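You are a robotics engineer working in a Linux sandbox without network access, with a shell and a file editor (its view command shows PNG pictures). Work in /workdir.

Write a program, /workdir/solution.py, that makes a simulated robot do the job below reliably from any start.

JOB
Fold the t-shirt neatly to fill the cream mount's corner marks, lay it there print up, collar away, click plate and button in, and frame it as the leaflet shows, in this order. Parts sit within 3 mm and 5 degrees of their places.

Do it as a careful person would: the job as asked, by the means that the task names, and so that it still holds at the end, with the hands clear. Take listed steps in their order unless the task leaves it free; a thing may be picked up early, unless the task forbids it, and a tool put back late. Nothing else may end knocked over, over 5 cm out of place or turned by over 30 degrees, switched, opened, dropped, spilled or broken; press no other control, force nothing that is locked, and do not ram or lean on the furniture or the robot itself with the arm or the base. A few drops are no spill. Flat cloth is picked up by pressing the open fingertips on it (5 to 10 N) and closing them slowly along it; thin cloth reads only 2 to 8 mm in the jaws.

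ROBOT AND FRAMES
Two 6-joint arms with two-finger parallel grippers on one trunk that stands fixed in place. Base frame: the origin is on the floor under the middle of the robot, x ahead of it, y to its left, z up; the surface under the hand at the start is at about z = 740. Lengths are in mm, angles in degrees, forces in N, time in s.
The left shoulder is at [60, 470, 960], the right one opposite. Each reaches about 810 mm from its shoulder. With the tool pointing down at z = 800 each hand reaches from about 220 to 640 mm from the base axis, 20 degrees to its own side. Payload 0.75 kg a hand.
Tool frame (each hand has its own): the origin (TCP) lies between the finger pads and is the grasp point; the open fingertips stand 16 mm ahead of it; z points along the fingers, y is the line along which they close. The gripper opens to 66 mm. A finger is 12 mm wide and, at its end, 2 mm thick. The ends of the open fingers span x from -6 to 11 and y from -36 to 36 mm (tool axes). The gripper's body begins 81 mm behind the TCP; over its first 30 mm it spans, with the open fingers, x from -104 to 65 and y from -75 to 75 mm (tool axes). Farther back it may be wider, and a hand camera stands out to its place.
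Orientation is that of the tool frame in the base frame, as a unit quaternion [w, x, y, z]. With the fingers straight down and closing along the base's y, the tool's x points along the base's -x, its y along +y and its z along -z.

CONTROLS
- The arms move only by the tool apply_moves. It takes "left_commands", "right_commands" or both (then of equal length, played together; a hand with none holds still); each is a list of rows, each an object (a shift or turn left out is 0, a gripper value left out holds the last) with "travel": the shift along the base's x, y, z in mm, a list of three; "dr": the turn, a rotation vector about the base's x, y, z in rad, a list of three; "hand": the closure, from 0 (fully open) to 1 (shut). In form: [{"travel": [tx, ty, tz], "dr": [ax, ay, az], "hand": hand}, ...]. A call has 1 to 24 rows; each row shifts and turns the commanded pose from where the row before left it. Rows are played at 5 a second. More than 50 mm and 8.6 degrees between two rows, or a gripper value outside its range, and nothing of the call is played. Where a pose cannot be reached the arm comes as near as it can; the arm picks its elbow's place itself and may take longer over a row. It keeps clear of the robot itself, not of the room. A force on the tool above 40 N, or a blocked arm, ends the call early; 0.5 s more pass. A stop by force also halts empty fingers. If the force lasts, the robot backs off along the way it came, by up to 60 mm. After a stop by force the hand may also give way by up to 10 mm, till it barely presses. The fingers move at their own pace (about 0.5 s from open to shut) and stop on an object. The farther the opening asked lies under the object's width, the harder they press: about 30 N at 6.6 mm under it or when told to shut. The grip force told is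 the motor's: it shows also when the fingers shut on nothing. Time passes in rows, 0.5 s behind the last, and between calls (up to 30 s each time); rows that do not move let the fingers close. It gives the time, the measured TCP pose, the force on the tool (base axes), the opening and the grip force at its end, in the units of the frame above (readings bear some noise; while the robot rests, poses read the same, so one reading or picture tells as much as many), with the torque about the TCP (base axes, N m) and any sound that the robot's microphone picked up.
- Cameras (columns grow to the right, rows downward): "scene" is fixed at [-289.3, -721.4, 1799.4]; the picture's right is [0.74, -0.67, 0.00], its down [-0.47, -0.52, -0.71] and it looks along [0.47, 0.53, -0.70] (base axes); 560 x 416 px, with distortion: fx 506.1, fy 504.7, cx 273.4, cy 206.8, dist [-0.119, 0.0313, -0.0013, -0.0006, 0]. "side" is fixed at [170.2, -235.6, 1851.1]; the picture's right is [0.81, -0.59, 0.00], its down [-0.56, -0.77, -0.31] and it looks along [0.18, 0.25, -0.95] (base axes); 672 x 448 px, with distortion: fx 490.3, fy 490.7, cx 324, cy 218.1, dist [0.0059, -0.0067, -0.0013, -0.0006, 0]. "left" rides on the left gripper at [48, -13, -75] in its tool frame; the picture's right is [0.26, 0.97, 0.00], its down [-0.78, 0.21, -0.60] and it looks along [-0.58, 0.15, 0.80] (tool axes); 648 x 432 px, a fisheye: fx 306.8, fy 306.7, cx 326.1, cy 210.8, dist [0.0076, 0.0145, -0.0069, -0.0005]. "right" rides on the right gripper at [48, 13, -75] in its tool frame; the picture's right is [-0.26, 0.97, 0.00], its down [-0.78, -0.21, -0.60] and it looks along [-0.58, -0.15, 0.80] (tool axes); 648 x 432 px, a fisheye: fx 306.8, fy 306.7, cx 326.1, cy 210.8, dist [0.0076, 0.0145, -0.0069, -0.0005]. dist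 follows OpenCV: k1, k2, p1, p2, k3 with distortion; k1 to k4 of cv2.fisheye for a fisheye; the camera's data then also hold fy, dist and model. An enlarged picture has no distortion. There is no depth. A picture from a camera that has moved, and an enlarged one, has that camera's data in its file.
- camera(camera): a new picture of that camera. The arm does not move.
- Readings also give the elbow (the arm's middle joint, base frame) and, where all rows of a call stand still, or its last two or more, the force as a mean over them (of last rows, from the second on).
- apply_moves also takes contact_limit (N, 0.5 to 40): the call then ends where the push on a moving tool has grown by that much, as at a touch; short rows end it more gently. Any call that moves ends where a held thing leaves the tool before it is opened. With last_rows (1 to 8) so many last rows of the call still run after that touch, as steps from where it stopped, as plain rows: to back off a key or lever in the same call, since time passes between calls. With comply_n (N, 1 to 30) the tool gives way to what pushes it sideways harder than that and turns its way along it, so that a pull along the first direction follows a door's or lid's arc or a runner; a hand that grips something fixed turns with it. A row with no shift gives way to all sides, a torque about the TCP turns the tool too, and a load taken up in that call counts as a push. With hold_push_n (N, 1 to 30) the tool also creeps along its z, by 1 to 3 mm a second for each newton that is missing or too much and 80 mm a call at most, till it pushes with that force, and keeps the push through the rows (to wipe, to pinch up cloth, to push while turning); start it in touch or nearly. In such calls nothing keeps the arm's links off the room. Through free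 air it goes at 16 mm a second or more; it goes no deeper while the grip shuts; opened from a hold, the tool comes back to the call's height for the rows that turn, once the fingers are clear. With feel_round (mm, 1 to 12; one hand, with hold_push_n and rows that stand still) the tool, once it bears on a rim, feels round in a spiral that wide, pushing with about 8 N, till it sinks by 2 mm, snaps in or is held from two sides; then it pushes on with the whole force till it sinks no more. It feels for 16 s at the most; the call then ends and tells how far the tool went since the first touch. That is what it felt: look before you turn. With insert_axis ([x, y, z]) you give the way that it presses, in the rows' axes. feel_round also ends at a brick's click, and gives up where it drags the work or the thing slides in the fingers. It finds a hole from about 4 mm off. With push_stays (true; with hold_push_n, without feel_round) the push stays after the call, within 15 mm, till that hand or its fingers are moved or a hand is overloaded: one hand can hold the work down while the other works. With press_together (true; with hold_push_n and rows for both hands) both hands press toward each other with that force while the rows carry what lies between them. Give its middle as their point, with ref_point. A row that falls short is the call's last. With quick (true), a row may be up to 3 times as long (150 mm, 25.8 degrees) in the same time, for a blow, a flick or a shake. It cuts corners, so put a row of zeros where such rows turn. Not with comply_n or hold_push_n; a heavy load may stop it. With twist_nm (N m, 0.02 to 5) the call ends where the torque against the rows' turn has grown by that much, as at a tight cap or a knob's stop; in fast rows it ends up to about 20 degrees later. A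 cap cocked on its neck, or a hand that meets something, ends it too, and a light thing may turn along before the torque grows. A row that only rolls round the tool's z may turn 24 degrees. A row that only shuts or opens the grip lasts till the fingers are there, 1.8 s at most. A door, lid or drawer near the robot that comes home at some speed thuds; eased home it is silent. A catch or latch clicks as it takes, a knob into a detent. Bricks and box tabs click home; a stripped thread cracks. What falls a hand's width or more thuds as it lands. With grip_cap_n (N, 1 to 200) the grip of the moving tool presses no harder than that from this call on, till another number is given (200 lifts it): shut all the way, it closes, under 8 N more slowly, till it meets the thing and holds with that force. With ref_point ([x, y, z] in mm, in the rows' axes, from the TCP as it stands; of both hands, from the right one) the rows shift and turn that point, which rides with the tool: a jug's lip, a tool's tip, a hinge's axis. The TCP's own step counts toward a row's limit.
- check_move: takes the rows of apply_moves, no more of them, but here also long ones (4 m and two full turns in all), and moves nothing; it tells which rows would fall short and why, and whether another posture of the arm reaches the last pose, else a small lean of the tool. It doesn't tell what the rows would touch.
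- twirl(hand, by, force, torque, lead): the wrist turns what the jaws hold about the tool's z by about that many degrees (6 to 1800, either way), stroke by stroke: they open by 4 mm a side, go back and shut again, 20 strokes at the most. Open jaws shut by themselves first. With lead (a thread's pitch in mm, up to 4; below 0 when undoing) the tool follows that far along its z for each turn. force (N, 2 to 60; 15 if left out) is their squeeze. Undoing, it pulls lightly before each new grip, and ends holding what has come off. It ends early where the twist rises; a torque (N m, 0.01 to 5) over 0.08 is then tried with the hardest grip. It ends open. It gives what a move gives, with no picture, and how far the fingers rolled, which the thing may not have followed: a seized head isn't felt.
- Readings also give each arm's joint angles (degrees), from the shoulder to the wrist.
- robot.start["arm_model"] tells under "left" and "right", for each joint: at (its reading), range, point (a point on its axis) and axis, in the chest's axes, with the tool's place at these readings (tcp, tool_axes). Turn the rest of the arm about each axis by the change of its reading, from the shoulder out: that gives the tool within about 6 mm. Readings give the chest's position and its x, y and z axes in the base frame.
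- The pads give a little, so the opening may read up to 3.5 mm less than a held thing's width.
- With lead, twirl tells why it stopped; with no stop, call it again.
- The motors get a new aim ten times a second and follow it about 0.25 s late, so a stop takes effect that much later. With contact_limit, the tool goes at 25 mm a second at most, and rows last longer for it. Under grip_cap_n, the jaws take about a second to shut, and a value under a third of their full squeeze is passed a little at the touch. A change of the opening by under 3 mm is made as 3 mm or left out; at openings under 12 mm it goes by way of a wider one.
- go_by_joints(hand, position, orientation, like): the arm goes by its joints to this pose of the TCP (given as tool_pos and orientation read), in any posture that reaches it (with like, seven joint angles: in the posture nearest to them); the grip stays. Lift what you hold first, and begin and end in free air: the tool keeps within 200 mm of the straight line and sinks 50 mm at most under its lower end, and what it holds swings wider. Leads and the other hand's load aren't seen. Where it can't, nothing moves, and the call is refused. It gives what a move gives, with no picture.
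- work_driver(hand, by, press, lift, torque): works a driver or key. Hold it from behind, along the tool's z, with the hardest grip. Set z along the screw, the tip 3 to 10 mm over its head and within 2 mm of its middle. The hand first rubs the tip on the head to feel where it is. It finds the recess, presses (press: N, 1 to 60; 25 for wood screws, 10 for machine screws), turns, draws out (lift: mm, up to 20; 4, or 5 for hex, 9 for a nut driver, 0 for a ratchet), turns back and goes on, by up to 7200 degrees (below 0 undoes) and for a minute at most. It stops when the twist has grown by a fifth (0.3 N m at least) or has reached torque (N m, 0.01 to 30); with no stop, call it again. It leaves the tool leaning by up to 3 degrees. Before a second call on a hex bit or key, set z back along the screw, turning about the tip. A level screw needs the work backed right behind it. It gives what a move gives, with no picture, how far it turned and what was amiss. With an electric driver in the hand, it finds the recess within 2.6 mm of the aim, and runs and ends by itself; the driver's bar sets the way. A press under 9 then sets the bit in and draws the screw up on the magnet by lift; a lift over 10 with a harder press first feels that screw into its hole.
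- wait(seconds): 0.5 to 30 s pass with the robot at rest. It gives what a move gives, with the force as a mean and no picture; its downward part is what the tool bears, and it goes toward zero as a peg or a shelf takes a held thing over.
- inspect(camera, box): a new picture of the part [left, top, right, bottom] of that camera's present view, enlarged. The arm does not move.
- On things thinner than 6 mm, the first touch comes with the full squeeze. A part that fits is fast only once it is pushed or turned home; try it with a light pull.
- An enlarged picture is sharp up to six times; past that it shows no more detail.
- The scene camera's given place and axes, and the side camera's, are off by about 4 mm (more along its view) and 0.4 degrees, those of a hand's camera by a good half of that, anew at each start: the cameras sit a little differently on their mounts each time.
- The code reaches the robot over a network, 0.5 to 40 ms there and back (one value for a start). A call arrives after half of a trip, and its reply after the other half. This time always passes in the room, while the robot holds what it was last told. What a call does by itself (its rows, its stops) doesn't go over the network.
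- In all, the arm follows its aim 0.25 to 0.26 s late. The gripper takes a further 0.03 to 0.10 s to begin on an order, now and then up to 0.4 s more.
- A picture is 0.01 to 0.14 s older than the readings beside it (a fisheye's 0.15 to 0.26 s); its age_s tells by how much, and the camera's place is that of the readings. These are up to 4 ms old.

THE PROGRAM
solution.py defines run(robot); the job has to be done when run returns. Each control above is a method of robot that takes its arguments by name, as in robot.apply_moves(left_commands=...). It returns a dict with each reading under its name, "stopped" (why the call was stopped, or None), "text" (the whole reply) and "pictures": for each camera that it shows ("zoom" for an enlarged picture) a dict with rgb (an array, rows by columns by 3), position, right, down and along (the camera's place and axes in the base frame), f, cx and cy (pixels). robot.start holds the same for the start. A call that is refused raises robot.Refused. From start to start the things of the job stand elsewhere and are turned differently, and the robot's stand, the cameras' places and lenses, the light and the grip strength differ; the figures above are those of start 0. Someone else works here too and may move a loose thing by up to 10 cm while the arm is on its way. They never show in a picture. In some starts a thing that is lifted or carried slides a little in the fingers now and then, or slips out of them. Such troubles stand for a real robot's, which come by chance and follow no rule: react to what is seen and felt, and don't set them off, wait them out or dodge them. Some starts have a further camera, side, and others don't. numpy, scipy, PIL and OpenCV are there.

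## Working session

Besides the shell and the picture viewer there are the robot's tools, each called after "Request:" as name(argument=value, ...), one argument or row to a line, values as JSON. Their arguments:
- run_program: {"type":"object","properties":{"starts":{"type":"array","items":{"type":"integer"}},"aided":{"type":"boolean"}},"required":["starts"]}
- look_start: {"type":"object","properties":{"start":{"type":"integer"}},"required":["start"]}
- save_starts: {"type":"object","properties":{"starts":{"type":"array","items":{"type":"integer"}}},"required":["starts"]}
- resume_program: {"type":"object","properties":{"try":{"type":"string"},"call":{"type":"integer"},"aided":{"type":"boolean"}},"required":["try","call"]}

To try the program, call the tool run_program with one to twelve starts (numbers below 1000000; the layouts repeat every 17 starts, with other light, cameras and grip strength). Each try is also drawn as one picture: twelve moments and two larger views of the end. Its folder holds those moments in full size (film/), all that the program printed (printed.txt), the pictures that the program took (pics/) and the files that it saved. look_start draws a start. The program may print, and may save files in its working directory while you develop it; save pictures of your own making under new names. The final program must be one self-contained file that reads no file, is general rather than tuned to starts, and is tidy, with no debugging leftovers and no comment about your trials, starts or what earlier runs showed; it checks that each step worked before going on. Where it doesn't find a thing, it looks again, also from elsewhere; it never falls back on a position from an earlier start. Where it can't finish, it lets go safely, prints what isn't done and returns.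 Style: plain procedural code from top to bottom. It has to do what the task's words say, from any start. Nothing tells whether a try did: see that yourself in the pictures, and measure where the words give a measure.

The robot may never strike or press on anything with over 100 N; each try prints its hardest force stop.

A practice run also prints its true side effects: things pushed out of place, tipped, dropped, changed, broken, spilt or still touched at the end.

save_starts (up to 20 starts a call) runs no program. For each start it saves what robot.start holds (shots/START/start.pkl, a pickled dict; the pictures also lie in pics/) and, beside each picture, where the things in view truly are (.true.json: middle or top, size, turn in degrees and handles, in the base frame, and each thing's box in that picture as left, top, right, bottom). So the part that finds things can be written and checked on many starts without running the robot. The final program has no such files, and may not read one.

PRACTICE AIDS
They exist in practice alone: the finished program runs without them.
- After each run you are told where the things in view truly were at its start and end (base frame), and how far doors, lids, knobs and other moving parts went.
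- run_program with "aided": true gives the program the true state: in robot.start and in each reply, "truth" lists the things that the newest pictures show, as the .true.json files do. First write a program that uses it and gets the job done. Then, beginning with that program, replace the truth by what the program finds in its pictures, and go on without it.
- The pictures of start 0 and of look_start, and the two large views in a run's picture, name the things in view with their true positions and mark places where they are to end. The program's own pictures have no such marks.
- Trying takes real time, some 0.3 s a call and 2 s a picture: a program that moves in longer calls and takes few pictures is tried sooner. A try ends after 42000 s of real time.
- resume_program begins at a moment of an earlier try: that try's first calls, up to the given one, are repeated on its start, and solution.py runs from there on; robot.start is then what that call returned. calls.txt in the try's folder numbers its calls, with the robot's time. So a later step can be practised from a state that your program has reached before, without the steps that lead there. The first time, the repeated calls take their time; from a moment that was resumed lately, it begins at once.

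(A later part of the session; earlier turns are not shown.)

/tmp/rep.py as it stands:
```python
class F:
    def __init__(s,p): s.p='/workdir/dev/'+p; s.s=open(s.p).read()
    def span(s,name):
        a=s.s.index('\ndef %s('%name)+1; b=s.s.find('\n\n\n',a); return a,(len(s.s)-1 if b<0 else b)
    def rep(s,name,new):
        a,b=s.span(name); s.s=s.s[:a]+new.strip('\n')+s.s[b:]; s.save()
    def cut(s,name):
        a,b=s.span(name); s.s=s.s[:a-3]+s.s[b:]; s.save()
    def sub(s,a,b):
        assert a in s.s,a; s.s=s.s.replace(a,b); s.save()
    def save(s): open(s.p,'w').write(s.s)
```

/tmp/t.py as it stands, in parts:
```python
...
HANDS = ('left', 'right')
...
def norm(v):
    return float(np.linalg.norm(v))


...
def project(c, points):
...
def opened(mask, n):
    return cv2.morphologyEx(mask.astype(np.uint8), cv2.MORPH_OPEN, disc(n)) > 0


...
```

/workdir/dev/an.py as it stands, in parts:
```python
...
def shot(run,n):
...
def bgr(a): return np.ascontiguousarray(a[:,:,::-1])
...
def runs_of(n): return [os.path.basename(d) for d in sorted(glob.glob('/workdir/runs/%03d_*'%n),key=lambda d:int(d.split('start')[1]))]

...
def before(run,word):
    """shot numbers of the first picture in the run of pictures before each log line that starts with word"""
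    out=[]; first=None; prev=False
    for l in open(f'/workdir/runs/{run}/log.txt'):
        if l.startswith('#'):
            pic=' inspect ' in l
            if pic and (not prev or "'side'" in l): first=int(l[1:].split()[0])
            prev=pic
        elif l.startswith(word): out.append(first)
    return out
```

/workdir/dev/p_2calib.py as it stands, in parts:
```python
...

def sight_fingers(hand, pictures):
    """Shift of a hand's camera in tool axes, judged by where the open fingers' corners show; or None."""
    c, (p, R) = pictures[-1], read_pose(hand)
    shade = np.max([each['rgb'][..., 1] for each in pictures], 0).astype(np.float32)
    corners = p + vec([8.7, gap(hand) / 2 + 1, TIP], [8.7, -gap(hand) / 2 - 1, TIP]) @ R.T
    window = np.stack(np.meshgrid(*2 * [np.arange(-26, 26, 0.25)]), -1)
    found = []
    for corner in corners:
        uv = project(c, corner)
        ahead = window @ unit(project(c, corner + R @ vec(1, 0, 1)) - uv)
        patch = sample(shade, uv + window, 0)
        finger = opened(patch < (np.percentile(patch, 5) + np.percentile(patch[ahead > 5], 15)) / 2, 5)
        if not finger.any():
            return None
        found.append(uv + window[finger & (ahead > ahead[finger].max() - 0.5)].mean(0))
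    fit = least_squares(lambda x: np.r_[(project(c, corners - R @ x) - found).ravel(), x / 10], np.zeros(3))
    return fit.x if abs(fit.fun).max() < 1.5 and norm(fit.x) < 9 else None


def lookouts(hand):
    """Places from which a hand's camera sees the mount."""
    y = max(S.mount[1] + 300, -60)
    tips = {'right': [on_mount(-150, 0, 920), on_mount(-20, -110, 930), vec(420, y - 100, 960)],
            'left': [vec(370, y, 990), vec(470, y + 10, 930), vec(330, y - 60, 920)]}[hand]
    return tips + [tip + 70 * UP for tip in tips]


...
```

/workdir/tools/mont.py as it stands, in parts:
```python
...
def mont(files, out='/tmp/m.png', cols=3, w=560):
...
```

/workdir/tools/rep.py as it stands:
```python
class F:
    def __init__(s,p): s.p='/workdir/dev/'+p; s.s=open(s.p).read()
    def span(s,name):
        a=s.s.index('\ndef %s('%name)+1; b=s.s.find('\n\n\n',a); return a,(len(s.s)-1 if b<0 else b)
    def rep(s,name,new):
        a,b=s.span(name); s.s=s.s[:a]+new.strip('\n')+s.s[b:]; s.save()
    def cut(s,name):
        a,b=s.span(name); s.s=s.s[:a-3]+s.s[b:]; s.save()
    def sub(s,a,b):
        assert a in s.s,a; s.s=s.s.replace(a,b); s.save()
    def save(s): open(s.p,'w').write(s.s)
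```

View /tmp/m.png

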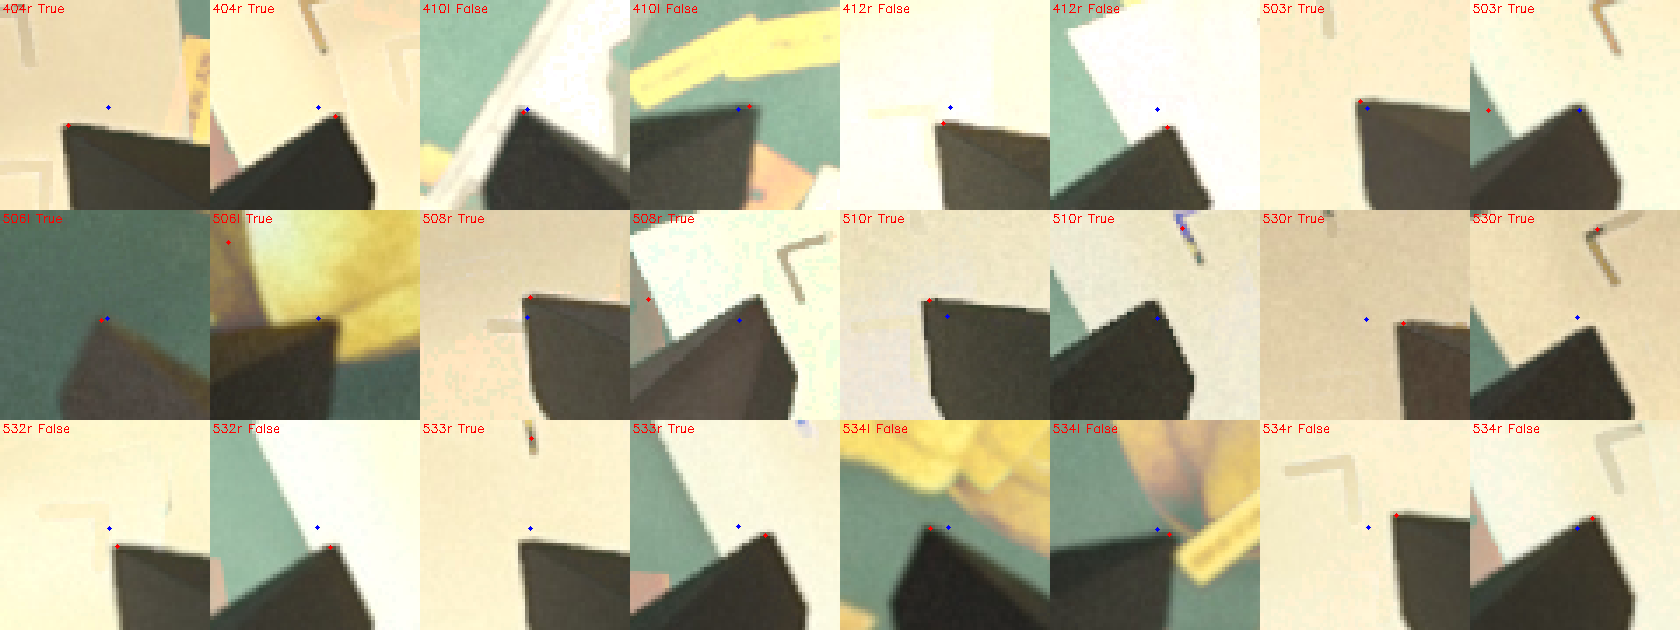

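```bash
cd /workdir; cat > /tmp/e.py <<'E'
exec(open('/workdir/tools/rep.py').read())
f=F('p_2calib.py')
f.sub('''        finger = opened(patch < (np.percentile(patch, 5) + np.percentile(patch[ahead > 5], 15)) / 2, 5)
        if not finger.any():
            return None
''','''        darkest = np.percentile(patch, 5)
        murky = opened(patch < darkest + min((np.percentile(patch[ahead > 5], 15) - darkest) / 2, 42), 5)
        if not murky.any():
            return None
        patches = cv2.connectedComponents(murky.astype(np.uint8))[1]
        finger = patches == np.bincount(patches[murky]).argmax()
''')
f.sub("norm(fit.x) < 9 else","norm(fit.x) < 11 else")
E
python3 /tmp/e.py; cat > /tmp/b.py <<'E'
exec(open('/workdir/dev/an.py').read())
src=open('/workdir/dev/p_2calib.py').read(); a=src.index('def sight_fingers'); b=src.index('def lookouts')
exec(src[a:b].replace("return fit.x if abs(fit.fun).max() < 1.5 and norm(fit.x) < 11 else None","return fit,found,project(c,corners),shade"))
src=open('/workdir/old/dev13/p_2calib.py').read(); a=src.index('def sight_fingers'); b=src.index('def lookouts')
exec(src[a:b].replace('def sight_fingers','def old'))
ims=[]; D=[]; n=0
for run in [r for n in (54,55,56,57,58,60,65,69,72,75) for r in runs_of(n)]:
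    if not os.path.exists(f'/workdir/runs/{run}/log.txt'): continue
    L=open(f'/workdir/runs/{run}/log.txt').read().split('\n')
    for h in HANDS:
        ns=[int(l[1:].split()[0]) for l in L[:40] if "camera {'camera': '%s'}"%h in l and int(l[1:].split()[0])<25]
        if len(ns)<2: continue
        pics=[shot(run,n) for n in ns]; n+=1
        fit,found,uv,shade=sight_fingers(h,pics); o=old(h,pics)
        if o is not None: D.append(fit.x-o)
        bad=abs(fit.fun).max()>1.5 or norm(fit.x)>11
        if bad or o is None or norm(fit.x-o)>1.2:
            print(run,h,fit.x,o,fit.fun[:4],bad)
            for f,u in zip(found,uv):
                x0,y0=(u-30).astype(int); im=cv2.resize(bgr(np.max([p['rgb'] for p in pics],0))[y0:y0+60,x0:x0+60],None,fx=3,fy=3,interpolation=cv2.INTER_NEAREST)
                for p,col in ((f,(0,0,255)),(u,(255,0,0))): cv2.circle(im,tuple(int(v) for v in (p-(x0,y0)+.5)*3),2,col,-1)
                cv2.putText(im,run[-3:]+h[0]+' '+str(bad),(2,12),0,.4,(0,0,255)); ims.append(im)
np.set_printoptions(precision=2); print(n,np.mean(D,0),np.std(D,0))
mont(ims,cols=8,w=180)
E
python3 /tmp/b.py
```

```text
058_start363 right [ 1.5 -0.8  0.7] None [ 0.1  0.5 -0.1 -0.5] False
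058_start373 right [-1.5  0.9  5.9] None [ 0.   0.2 -0.  -0.2] False
069_start404 right [ 4.6  2.5 -7.2] None [ 0.2  0.7 -0.3 -0.8] False
072_start503 right [-0.4  0.3 -0.2] None [ 0.1  0.5 -0.1 -0.5] False
072_start506 left [ 1.3 -0.6 -2.4] None [ 0.1 -0.3 -0.1  0.3] False
072_start508 right [-0.5 -1.2 -3. ] None [ 0.1  0.3 -0.1 -0.3] False
072_start510 right [-1.1  0.9 -1.8] None [ 0.  0. -0. -0.] False
075_start530 right [-0.2 -2.5  3.8] None [ 0.1  0.5 -0.1 -0.5] False
075_start533 right [ 3.5 -0.3 -4.2] None [ 0.1  0.5 -0.2 -0.5] False
144 [ 0.07 -0.01  0.23] [0.06 0.05 0.17]
```

View /tmp/m.png

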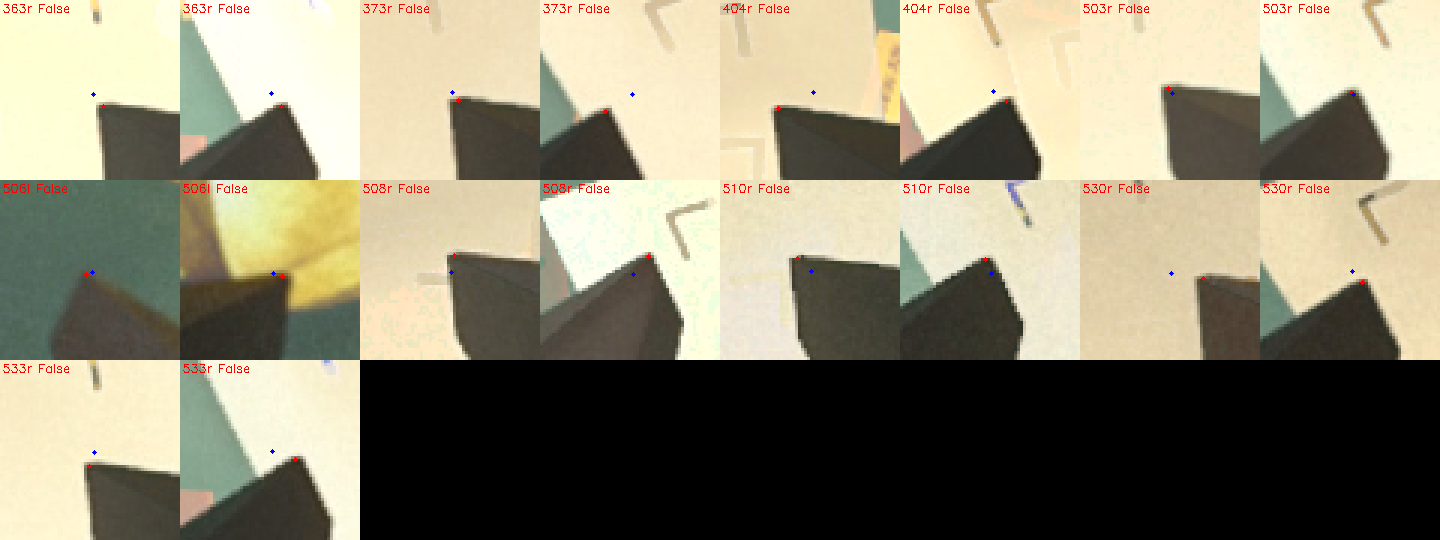

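```bash
cd /workdir; ls; ls dev; wc -l dev/*.py; cat tools/t; cat tools/b; cat dev/full.txt
```

```text
__pycache__
dev
old
pics
runs
shots
solution.py
start0
tools
an.py
base.py
crease.txt
devtools.py
e034.txt
e050.txt
full.txt
full_mix.txt
full_noside.txt
full_seat.txt
geo.py
half.txt
p_1vision.py
p_2calib.py
p_3things.py
p_4parts.py
p_5frame.py
p_6shirt.py
p_7fold.py
p_8run.py
tow.txt
tuck.txt
    79 dev/an.py
   295 dev/base.py
   121 dev/devtools.py
    18 dev/geo.py
   196 dev/p_1vision.py
   222 dev/p_2calib.py
   210 dev/p_3things.py
   416 dev/p_4parts.py
   147 dev/p_5frame.py
   170 dev/p_6shirt.py
   378 dev/p_7fold.py
    31 dev/p_8run.py
  2283 total
#!/usr/bin/env python3
# builds the tidy solution.py
import ast,glob,re,sys,builtins
src=''.join(open(f).read() for f in ['/workdir/dev/base.py']+sorted(glob.glob('/workdir/dev/p_*.py')))
src=''.join(l for l in src.splitlines(True) if not re.match(r'\s*say\(',l))
tree=ast.parse(src)
open(sys.argv[1] if len(sys.argv)>1 else '/workdir/solution.py','w').write(src)
loads=[n.id for n in ast.walk(tree) if isinstance(n,ast.Name) and isinstance(n.ctx,ast.Load)]
top=set()
for n in tree.body:
    if isinstance(n,(ast.FunctionDef,ast.ClassDef)): names=[n.name]
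    elif isinstance(n,ast.Assign): names=[x.id for t in n.targets for x in ast.walk(t) if isinstance(x,ast.Name)]
    elif isinstance(n,(ast.Import,ast.ImportFrom)): names=[a.asname or a.name for a in n.names]
    else: names=[]
    for x in names:
        if x in top: print('twice',x)
        top.add(x)
        if x not in loads and x!='run': print('unused',x)
for n in tree.body:
    if isinstance(n,ast.FunctionDef):
        st={x.id for x in ast.walk(n) if isinstance(x,ast.Name) and isinstance(x.ctx,ast.Store)}|{x.arg for x in ast.walk(n) if isinstance(x,ast.arg)}|{x.name for x in ast.walk(n) if isinstance(x,(ast.FunctionDef,ast.ExceptHandler)) and x is not n}
        ld={x.id for x in ast.walk(n) if isinstance(x,ast.Name) and isinstance(x.ctx,ast.Load)}
        for x in st-ld-{'_','robot'}: print('unused local',n.name,x)
        for x in ld-st-top-set(dir(builtins)): print('UNDEFINED',n.name,x)
        for x in (st&top)-{'robot'}: print('shadows',n.name,x)
print(len(src.splitlines()),'lines; longest',max(map(len,src.splitlines())))
#!/bin/bash
# usage: tools/b exp.py  (experiment on stdin if no file)
cd /workdir
cat dev/base.py $(ls dev/p_*.py 2>/dev/null) dev/devtools.py > solution.py
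cat >> solution.py
python3 -m py_compile solution.py && date
job = run
def run(r):
    global begin
    dev_begin(r); begin=lambda g: None
    main(r,lambda: job(robot)); done()
```

```bash
cd /workdir; cat dev/p_4parts.py; cat dev/p_5frame.py
```

```text
# ---------------------------------------------------------------- plate and button

HOLES = {'plate': [(-119, 20), (-119, -20)], 'button': [(119, 0)]}
PARKING = {'plate': [(-40, -255), (-10, -340)], 'button': [(40, -180), (30, -290)]}
WIDTH = {'plate': 20.0, 'button': 24.0}
SPOT = {'plate': spot_label, 'button': spot_button}
CARRY = PART_TOP + 30
PAD_MIDDLE = 3.5
YAWS = sorted(range(-150, 151, 15), key=abs)


def hold_of(hand, thing):
    """A thing's pose as it rides with the hand."""
    tip, R = pose(hand)
    return SimpleNamespace(top=(thing.top - tip) @ R, R=R.T @ thing.R)


def bring(hold, top, R):
    """Fingertips and attitude that give the held thing this pose."""
    Q = R @ hold.R.T
    return top - Q @ hold.top, Q


def carried(hand, hold):
    tip, R = pose(hand)
    return SimpleNamespace(top=tip + R @ hold.top, R=R @ hold.R)


def handiest(tip, attitudes):
    """The first of some attitudes in which the right hand reaches a point, or the nearest that it can do."""
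    return within_reach('right', tip, max(attitudes, key=lambda R: min(spare_reach('right', tip, R), 14)))


def leaning(yaw, lean):
    return attitude(yaw, lean * heading(yaw))


def seat(name):
    """Where the part's top is when it sits in its holes."""
    return on_mount(*np.mean(HOLES[name], 0), BOARD + PART_HEIGHT)


def at_seat(name, part):
    off = part.top - seat(name)
    return norm(off[:2]) < 8 and -7 < off[2] < {'plate': 4.5, 'button': 2.5}[name] and tilt_of(part) < 14


def parking(name):
    """Where the part's top is when it stands on the table to the right of the mount, clear of the other one."""
    others = [place for other, place in S.seen.items() if other != name]
    return max((on_mount(x, y, PART_TOP) for x, y in PARKING[name]), key=lambda p: min([75] + [norm(p - each) for each in others]))


def look_for(spot):
    """Outline of a part on or round the mount, or None. After the fixed cameras the right hand's looks too."""
    centres = [on_mount(-20, y, PART_TOP) for y in (-180, 200, 500)]
    for camera in fixed_cameras():
        for centre in centres:
            line = spot(view(camera, centre, 220), centre, 220)
            if line is not None:
                return line
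    for centre in centres[:2]:
        outward = bearing('right', centre)
        go('right', way(level(centre - 50 * heading(outward), 980), attitude(outward), 66), way())
        line = spot(picture('right'), centre, 220)
        if line is not None:
            return line
    stand_back('right')
    return None


def close_look(spot, near):
    """An enlarged picture of a part by the right hand's camera and the part's outline in it, or None."""
    c = picture('right')
    line = spot(c, near, 130, 0.6)
    if line is None:
        return None
    near = box_round(line).middle
    c = enlarged('right', c, near, 42)
    line = spot(c, near, 42, 0.25)
    return None if line is None else (c, line)


def sight_part(name, near):
    """Pose of a part that lies under the right hand, or None. Close over the mount, only the button's far rim shows well."""
    seen = close_look(SPOT[name], near)
    if seen is None or name == 'plate':
        return seen and sight_plate(*seen)
    c, line = seen
    far = [heading(angle) for angle in angle_of(seat(name) - c['position']) + np.arange(-90, 91, 6)]
    part = fit_button(c, tangent_planes(c, line, far), seat(name) - PART_HEIGHT / 2 * UP, np.eye(3), vec(20, 20, 12))
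    return part if at_seat(name, part) and part.cost < 2 else sight_button(c, line)


def sight_held(name, hold):
    """The part's pose in the right hand, measured anew if it shows. The pads square the plate and hide the button's sides."""
    if name == 'plate':
        across = vec(0, np.sign(hold.R[1, 1]), 0)
        lengthwise = unit(hold.R[:, 0] * (1, 0, 1))
        hold = SimpleNamespace(top=hold.top, R=np.c_[lengthwise, across, np.cross(lengthwise, across)])
    guess = carried('right', hold)
    seen = close_look(SPOT[name], guess.top)
    if seen is None:
        return hold
    c, line = seen
    if name == 'plate':
        part = fit_solid([(c['position'], line[::3])], off_box(LABEL), 0, guess.top, guess.R, np.repeat([5, 0.1], 3), 0.2)
    else:
        ends = [pose('right')[1] @ heading(angle) for angle in np.r_[-40:41:5, 140:221:5]]
        part = fit_button(c, tangent_planes(c, line, ends), middle_of(guess), guess.R, vec(9, 9, 1.5))
    say('held', name, hold.top, hold_of('right', part).top, np.degrees(rotvec(hold_of('right', part).R @ hold.R.T)), true_part(name, part))
    return hold_of('right', part) if norm(part.top - guess.top) < 15 else hold


def sight_from_side(hold):
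    """How the button has turned between the right hand's fingers, seen by the left hand's camera too. None if it is lost."""
    place = level(parking('button'), CARRY - 6)
    toward = bearing('left', place)
    stand = shoulder('left') + 540 * heading(toward)
    if not carry_part('button', place, attitude(toward)):
        return None
    go('left', way(level(stand, 710 + 0.45 * norm((place - stand)[:2])), leaning(toward, 12), 66), way())
    middle, R = middle_of(carried('right', hold)), pose('right')[1]
    views = []
    for hand, span, spreads in (('left', 65, vec(6, 6, 6)), ('right', 40, vec(9, 9, 3))):
        c = picture(hand)
        axes = square_to(c['position'], middle)
        c = enlarged(hand, c, middle, 32, axes)
        m = chart(c, middle, 30, 0.2, axes)
        lines = outlines(m, opened(closed(blue(m.rgb), 5), 15))
        ahead = unit(np.cross(R[:, 1], axes[:, 2]))
        ways = [turn(np.radians(angle) * axes[:, 2]) @ ahead * sign for angle in range(-span, span + 1, 5) for sign in (1, -1)]
        views += [(c, tangent_planes(c, line, ways), spreads) for line in lines[:1]]
    stand_back('left')
    if len(views) < 2:
        return hold
    fits = [[fit_button(c, normals, middle, R @ attitude() @ turn([0, angle, 0]), spreads) for c, normals, spreads in views]
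            for angle in np.radians(np.arange(-180, 180, 1.5))]
    above = min(fits, key=lambda each: each[0].cost + each[1].cost / 2)[1]
    say('side', round(turned_by(hold)), round(turned_by(hold_of('right', above))), hold_of('right', above).top, round(tilt_of(above)), true_part('button', above))
    return hold_of('right', above)


def turned_by(hold):
    """How far the hand has to lean forward to hold the button upright."""
    return angle_of(-hold.R[::-2, 2])


def grip_on(name, part):
    """Fingertips and attitude for a grip across the part, deeper on one that has tipped and leaning the way it has to come back."""
    outward, yaw, tilt = bearing('right', part.top), angle_of(np.cross(part.R[:, 1], UP)), tilt_of(part)
    tip = middle_of(part) - (7.5 if 20 < tilt < 140 else 3.5) * UP
    if name == 'plate':
        R = handiest(tip, [attitude(nearest(yaw, outward), -np.clip(tilt - 8, 0, 30) * unit(level(part.R[:, 2], 0)))])
    else:
        lean = max(11 - 0.8 * tilt, -36 if norm(part.top - parking(name)) < 50 else -15)
        turns = [(outward + each, 1) for each in YAWS] if tilt < 20 or tilt > 140 else [(yaw, 1), (yaw + 180, -1)]
        R = handiest(tip, [leaning(each, sign * share * lean) for share in (1, 0.6, 0.3) for each, sign in turns
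                           if abs(nearest(each, outward, 360) - outward) < 160])
    return tip - PAD_MIDDLE * R[:, 0], R


def holds_part(name):
    return abs(gap('right') - WIDTH[name] + 1) < 3.5


def hover(tip, R):
    go('right', way(level(aim_of('right'), max(aim_of('right')[2], 820))), way(tip - 70 * R[:, 2], R, 46), way())


def hover_over(name, line):
    """Brings the right hand over a part's outline, following the part if it moves. Gives its pose, or None.

    A tipped button may roll: it is waited for, or if it creeps on steadily, met on its way.
    """
    top, yaw = long_way(line)
    part, steps = SimpleNamespace(top=top, R=about_up(yaw)), []
    for _ in range(12):
        tip, R = grip_on(name, part)
        hover(tip, R)
        before, part = part, sight_part(name, part.top)
        if part is None:
            return None
        S.seen[name] = part.top
        steps.append(level(part.top - before.top, 0))
        say('part', name, part.top - S.mount, round(tilt_of(part)), round(angle_of(np.cross(part.R[:, 1], UP))), true_part(name, part))
        if np.degrees(norm(rotvec(grip_on(name, part)[1] @ R.T))) > 35:
            continue
        if norm(steps[-1]) < (1.6 if name == 'button' and 20 < tilt_of(part) < 140 else 20):
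            break
        if len(steps) > 2 and norm(steps[-1]) < 7 and norm(steps[-1] - steps[-2]) < 1.6:
            return SimpleNamespace(top=part.top + 2.5 * steps[-1], R=part.R)
    return part


def tip_plate_over(middle, over, R):
    """One finger pushes the plate from its side over onto its pegs."""
    beside = middle + 12 * over - PAD_MIDDLE * R[:, 0] + 22 * (over @ R[:, 1]) * R[2, 1] * UP
    go('right', way(beside + 15 * UP, opening=50))
    settle('right')
    go('right', way(beside - 10 * UP, speed=60), way(), way(beside + 22 * over, speed=25))


def turn_plate_over(plate):
    """Takes the plate that lies on its back to its parking place, and there turns it end over end till it tips onto its pegs."""
    place = level(parking('plate'), TABLE + 2)
    yaw = bearing('right', place) + 70
    if take_part('plate', plate) and carry_part('plate', place + 15 * UP, attitude(yaw)):
        settle('right')
        go('right', way(place, speed=30), way())
        far_end = level(tip_of('right') - (PAD_MIDDLE + 32) * heading(yaw), TABLE + 5)
        grip, R = 57 * heading(yaw) - 2 * UP, leaning(yaw, -37)
        go('right', way(opening=40, rows=3), way(place + 25 * UP), way(far_end + grip + 22 * UP, R))
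        settle('right')
        go('right', way(far_end + grip, speed=45), way(), way(opening=0), way(rows=4))
        if holds_part('plate'):
            go('right', *[way(far_end + 10 * UP + Q @ R.T @ grip, Q) for Q in (leaning(yaw, lean) for lean in np.linspace(-37, 72, 8))])
            settle('right', degrees=1.5)
            go('right', way(aim_of('right') - 12 * UP, speed=30), way())
            say('turned', tip_of('right') - aim_of('right'), round(tilt_of(SimpleNamespace(R=-pose('right')[1]))), gap('right'))
    leave_part('plate')


def right_plate(middle):
    """If the plate lies on its side or back under the right hand, turns it onto its pegs."""
    for again in (False, True):
        seen = close_look(spot_flank, level(middle, ground_under(middle)[0] + WIDTH['plate']))
        if seen is None:
            return
        middle, yaw = long_way(seen[1])
        R = within_reach('right', middle, attitude(nearest(yaw, bearing('right', middle))))
        if not again:
            hover(middle, R)
    plate = sight_pegs_up(seen[0], middle, yaw)
    if plate:
        turn_plate_over(plate)
    else:
        tip_plate_over(middle, peg_side(seen[0], middle, yaw), R)


def rake_in(line):
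    """Draws a part that lies too far out for a good grip toward the right shoulder, by its farthest end."""
    outward = heading(bearing('right', line.mean(0)))
    end = level(0.8 * line[np.argmax(line @ outward)] + 0.2 * line.mean(0), TABLE + 6)
    R = within_reach('right', end + 14 * outward, attitude(angle_of(outward)))
    hover(end + 20 * UP, R)
    go('right', way(end + 14 * outward + 25 * UP, opening=10), way(end + 14 * outward, speed=50), way(end - 60 * outward, speed=50))


def find_part(name):
    """Brings the right hand over a part that is fit to be taken. Gives its pose, or None if it is not to be seen."""
    for _ in range(8):
        line = look_for(SPOT[name])
        if line is None and name == 'plate':
            line = look_for(spot_flank)
        if line is None:
            break
        if norm((line.mean(0) - shoulder('right'))[:2]) > 672:
            say('RAKE')
            rake_in(line)
        else:
            part = hover_over(name, line)
            if part:
                return part
            if name == 'plate':
                right_plate(line.mean(0))
        stand_back('right')
    return None


def take_part(name, part):
    """Picks a part up with the right hand. Gives its pose in the hand, or None."""
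    tip, R = grip_on(name, part)
    go('right', way(tip - 48 * R[:, 2], R, WIDTH[name] + 13))
    home_in('right', tip - 19 * R[:, 2], R, 1.0)
    go('right', way(aim_of('right') + 19 * R[:, 2], speed=45), way())
    say('down', (tip_of('right') - tip) @ R, tip_of('right')[2].round(1), np.degrees(R[:2, 2]))
    go('right', way(opening=0), way(rows=4))
    hold = hold_of('right', part)
    if holds_part(name):
        go('right', way(aim_of('right') + 12 * UP, speed=40), way(level(aim_of('right'), CARRY), speed=100), way())
    if holds_part(name):
        return sight_from_side(hold) if name == 'button' else sight_held(name, hold)
    say('MISSED', gap('right'))
    go('right', way(opening=45), way(aim_of('right') + 60 * UP))
    return None


def standing(name, hold, place, yaw):
    """Fingertips and attitude that stand the held part at a place, or turn it as far upright as the hand can lean."""
    if name == 'plate':
        R = within_reach('right', place, about_up(yaw) @ hold.R.T)
    else:
        R = handiest(place, [leaning(bearing('right', place) + each, np.clip(turned_by(hold), -36, 40)) for each in YAWS])
    axis = R @ hold.R[:, 2]
    below = max(WIDTH[name] / 2 * norm(axis[:2]) + PART_HEIGHT / 2 * abs(axis[2]), (PART_HEIGHT / 2 + PEG) * axis[2])
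    return place + (below - PART_HEIGHT - PEG) * UP - R @ middle_of(hold), R


def carry_part(name, tip, R):
    """Carries the held part over to a pose, round the shirt or above it. False if it is lost on the way."""
    height = max(CARRY, tip[2]) + 14 * (aim_of('right')[1] > S.mount[1] + 150)
    return go('right', way(level(aim_of('right'), height)), way(level(tip, height), R), way(tip), way()) and holds_part(name)


def leave_part(name):
    go('right', way(opening=WIDTH[name] + 2), way(opening=WIDTH[name] + 11, rows=2), way(),
       way(aim_of('right') + 14 * UP, speed=60), way(aim_of('right') + 48 * UP, speed=120), way(opening=40))


def put_down(name, hold):
    """Stands the held part on the table, to the right of the mount."""
    place = parking(name)
    tip, R = standing(name, hold, place, bearing('right', place) + 180 * (hold.R[0, 0] > 0))
    if carry_part(name, tip + 15 * UP, R):
        home_in('right', tip + 4 * UP, R, 2)
        go('right', way(aim_of('right') - 6 * UP, speed=15), way(rows=2))
        say('stood', (tip_of('right') - tip), np.degrees(R[:2, 2]))
    leave_part(name)


def park_part(name):
    """Sees to it that a part stands upright, out of the shirt's way. False if it is not to be seen."""
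    for _ in range(9):
        part = find_part(name)
        x, y, _ = part.top - S.mount if part else (0, 0, 0)
        clear = part and (tilt_of(part) < 15 or name == 'plate') and (y < -170 or y < -108 and x < -90)
        hold = part and not clear and take_part(name, part)
        if hold:
            put_down(name, hold)
        elif holds_part(name):
            leave_part(name)
        stand_back('right')
        if clear or not part:
            return bool(part)
    raise Stuck('the %s could not be put aside' % name)


def peck(tip, R):
    """Presses the held part lightly down at a place. Gives the height that the fingertips come to."""
    home_in('right', tip + 3.5 * UP, R)
    say('at', (tip_of('right') - S.goal)[:2])
    go('right', way(aim_of('right') - 3.5 * UP, speed=18), way(aim_of('right') - 9 * UP, push=2, rows=3), way(push=2))
    say('try', tip_of('right') - S.goal, S.clicks)
    return tip_of('right')[2]


def well_held(hold):
    """Whether the part's pegs point along the fingers and stand out far enough for setting it in."""
    return abs(hold.R[1, 2]) < 0.14 and -14 < turned_by(hold) < 32 and hold.top[2] > -12.5


def set_in(name, hold):
    """Feels the held part's pegs into their holes and leaves it there. False if they did not go in."""
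    place = seat(name) + PEG * UP
    for _ in range(2):
        tip, R = standing(name, hold, place, -90)
        hole = max((on_mount(*each) for each in HOLES[name]), key=lambda each: each @ R[:, 0])
        if not carry_part(name, tip + level(hole - place - 41 * R[:, 0], 24 if S.shirt_laid else 10), R):
            return False
        hold, seen = sight_held(name, hold), find_hole(picture('right'), hole)
        say('hole', None if seen is None else (seen - hole)[:2], np.degrees(R[:2, 2]))
        tip, R = standing(name, hold, place if seen is None else place + seen - hole, -90)
        say('goal', setattr(S, 'goal', tip.copy()))
        go('right', way(tip + 20 * UP, R))
        heights = [peck(tip + vec(0, 7, 0), R)]
        for radius, count in ((0, 1), (1.4, 6), (2.7, 12)):
            for angle in np.arange(count) * 360 / count:
                board = np.median(heights[-3:])
                heights.append(peck(level(tip, board + 0.5) + radius * heading(angle), R))
                if not holds_part(name):
                    return False
                if heights[-1] < board - 2.9:
                    go('right', way(tip_of('right')))
                    leave_part(name)
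                    return True
    return False


def sits_in(name):
    """Where the part's top is, if the right hand's camera shows it upright in its holes; else None."""
    place = seat(name)
    part = sight_part(name, place)
    say('placed', name, part and (part.top - place, round(tilt_of(part), 1), round(angle_of(part.R[:, 0]), 1), round(getattr(part, 'cost', 0), 1), true_part(name, part)))
    return level(part.top, place[2]) if part and at_seat(name, part) else None


def press_home(top, clicks):
    """Presses on a part with the shut fingertips, harder each time, till it has clicked."""
    R = S.aim['right'][1]
    tip = top - PAD_MIDDLE * level(R[:, 0], 0)
    for push in (17, 23, 29):
        go('right', way(tip + 16 * UP, opening=0))
        home_in('right', tip + 6 * UP, R, 1.5)
        go('right', way(aim_of('right') - 6 * UP, speed=30), way(push=push, rows=5), way(push=push, rows=3), way(rows=2))
        say('pressed', push, tip_of('right') - tip, S.clicks - clicks)
        if S.clicks > clicks:
            break
    go('right', way(tip + 20 * UP, speed=100), way(tip + 45 * UP, opening=40), way())


def click_in(name):
    for _ in range(10):
        clicks, part = S.clicks, find_part(name)
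        hold = part and take_part(name, part)
        top = sits_in(name) if hold and well_held(hold) and set_in(name, hold) else None
        if top is not None:
            press_home(top, clicks)
            if S.clicks > clicks and sits_in(name) is not None:
                return stand_back('right')
        elif hold and holds_part(name):
            put_down(name, hold)
        stand_back('right')
    raise Stuck('the %s did not click in' % name)


# ---------------------------------------------------------------- the frame

def frame_grip(hand, frame):
    """Where and how to grip a long wall, so that the hand faces ahead once that wall is on its own side."""
    sides = [sign * frame.R[:, 1] for sign in (1, -1)]
    out = min(sides, key=lambda side: abs(norm((frame.top + FRAME[1] * side - shoulder(hand))[:2]) - 400) - 300 * SIDE[hand] * side[1])
    return frame.top + (FRAME[1] - FRAME_WALL / 2) * out - 22 * UP, attitude(angle_of(out) - 90 * SIDE[hand]), out


def holds_frame(hand):
    return abs(gap(hand) - FRAME_WALL) < 4


def take_frame(hand, frame):
    """Grips the frame by a long wall. Gives its pose in the hand, its second axis toward that wall; or None."""
    tip, R, out = frame_grip(hand, frame)
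    go(hand, way(level(aim_of(hand), max(aim_of(hand)[2], 870))), way(tip + 70 * UP, R, 44),
       way(tip + 35 * UP, opening=30 if norm((tip - S.mount)[:2]) < 160 else 44))
    settle(hand, within=2.5, degrees=1.5)
    if norm(frame_grip(hand, locate_frame(frame) or frame)[0] - tip) > 8:
        return None
    if not (go(hand, way(tip, speed=60), way(), way(opening=0, rows=3), way()) and holds_frame(hand)):
        return None
    frame = locate_frame(frame) or frame
    say('frame', hand, frame.top, round(angle_of(frame.R[:, 0]), 1), round(tilt_of(frame), 1))
    if frame.R[:, 1] @ out < 0:
        frame.R = frame.R @ about_up(180)
    return hold_of(hand, frame)


def square_for(hand):
    """The frame's axes with its long walls along x and the held one on the hand's own side."""
    return about_up(90 - 90 * SIDE[hand])


def carry_frame(hand, hold, middle, lift):
    """Carries the held frame to above a place and turns it square. False if that went wrong."""
    now = carried(hand, hold)
    first = angle_of(now.R[:, 0])
    last = nearest(angle_of(square_for(hand)[:, 0]), first, 360)
    ways = [way(*bring(hold, level(now.top, FRAME_TOP + lift), about_up(first)), speed=120)]
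    for s in np.linspace(0, 1, 3 + int(abs(last - first) / 12))[1:]:
        top = level(now.top + s * (2 - s) * (middle - now.top), FRAME_TOP + lift)
        ways.append(way(*bring(hold, top, about_up(first + s * s * (last - first))), speed=150))
    return go(hand, *ways, way()) and holds_frame(hand)


def leave_frame(hand):
    go(hand, way(), way(opening=max(S.opening[hand], 26), rows=2), way(), way(aim_of(hand) + 50 * UP, speed=100))


def shift_frame(frame, middle):
    """Moves the frame to another place on the table with the left hand."""
    hold = take_frame('left', frame)
    if hold:
        carry_frame('left', hold, middle, 22)
        now = carried('left', hold)
        if holds_frame('left'):
            tip, R = bring(hold, level(now.top, FRAME_TOP), about_up(angle_of(now.R[:, 0])))
            go('left', way(tip + 10 * UP, R, speed=150), way(tip - 2 * UP, speed=50))
    leave_frame('left')
    stand_back('left')


def frame_beyond(y):
    """Sees to it that the frame lies to the left of a line, as far as the table has room."""
    for _ in range(5):
        frame = find_frame()
        if frame.top[1] - abs(frame.R[1, :2]) @ FRAME > min(y, S.mount[1] + 595):
            return
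        shift_frame(frame, vec(S.mount[0] - 30, min(y + 155, S.mount[1] + 715), 0))
    raise Stuck('the frame could not be moved out of the way')


def lower_frame(hold):
    """Lines the held frame up with the mount by sight and lets it down round it, feeling about if it catches. False if it slips."""
    def at(lift, shift=0 * UP, **options):
        return way(*bring(hold, on_mount(0, 0, FRAME_TOP + lift) + shift, square_for('right')), **options)

    for lift in (50, 30, 16):
        go('right', at(lift, speed=80))
        settle('right', within=1, degrees=0.4)
        if not holds_frame('right'):
            return False
        seen = sight_frame(carried('right', hold), two_views(on_mount(0, 0, FRAME_TOP + lift), 215))
        say('air', lift, seen and (seen.top - S.mount, seen.top - carried('right', hold).top, np.degrees(rotvec(seen.R @ square_for('right').T))))
        hold = hold_of('right', seen) if seen else hold
    go('right', at(14, speed=80))
    settle('right', within=0.7, degrees=0.3, rounds=5)
    go('right', at(-2, speed=30), way())
    for radius in (2.5, 5):
        say('down', carried('right', hold).top - S.mount, np.degrees(rotvec(carried('right', hold).R @ square_for('right').T)))
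        if carried('right', hold).top[2] < FRAME_TOP + 3.5:
            break
        go('right', *[at(1, radius * heading(angle), rows=2) for angle in range(0, 361, 45)], at(-2, rows=2), way())
    return holds_frame('right')


def feel_wall(outward, draw=0):
    """How much too high the frame's wall on one side stands, by touch. The fingertips then draw it outward by so much."""
    point = on_mount(*(outward[:2] * (FRAME - FRAME_WALL / 2)), FRAME_TOP)
    R = within_reach('right', point - 12 * UP, attitude(bearing('right', point)))
    tip = touching(point, R, 0)
    go('right', way(tip + 30 * UP, R, 0), way(tip + 14 * UP))
    settle('right', within=2, rounds=2)
    go('right', way(tip - 2 * UP, speed=40), way(push=3, rows=2), way(push=3))
    height = tip_of('right')[2] - tip[2]
    if draw:
        go('right', way(push=7), way(aim_of('right') + draw * outward, push=7, speed=20), way(push=7, rows=2))
    go('right', way(level(aim_of('right'), tip[2] + 30)))
    return height


def frame_sits():
    """Whether all four walls of the frame stand on the table. One that rests on the mount's edge is drawn off it."""
    ways = [heading(angle) for angle in (270, 0, 90, 180)]
    for attempt in range(4):
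        heights = vec(*map(feel_wall, ways))
        say('walls', heights)
        if np.ptp(heights) < 5 and abs(heights.mean()) < 4:
            return True
        if attempt == 3 or heights.min() < -4:
            return False
        feel_wall(ways[heights.argmax()], 9)


def set_frame():
    """Sets the frame round the mount; the left hand brings it within the right one's reach first."""
    relay, near = vec(min(S.mount[0] - 10, 490), max(S.mount[1] + 235, 0), 0), None
    for _ in range(7):
        frame, near = find_frame(near), None
        if norm((frame_grip('right', frame)[0] - shoulder('right'))[:2]) > 600:
            shift_frame(frame, relay)
            continue
        hold = take_frame('right', frame)
        lowered = hold and carry_frame('right', hold, S.mount, 68) and lower_frame(hold)
        leave_frame('right')
        sits = lowered and frame_sits()
        stand_back('right')
        say('sits', sits, lowered and seen_frame())
        if sits:
            return
        if lowered:
            near = SimpleNamespace(top=on_mount(0, 0, FRAME_TOP), R=np.eye(3))
    raise Stuck('the frame does not sit round the mount')
```

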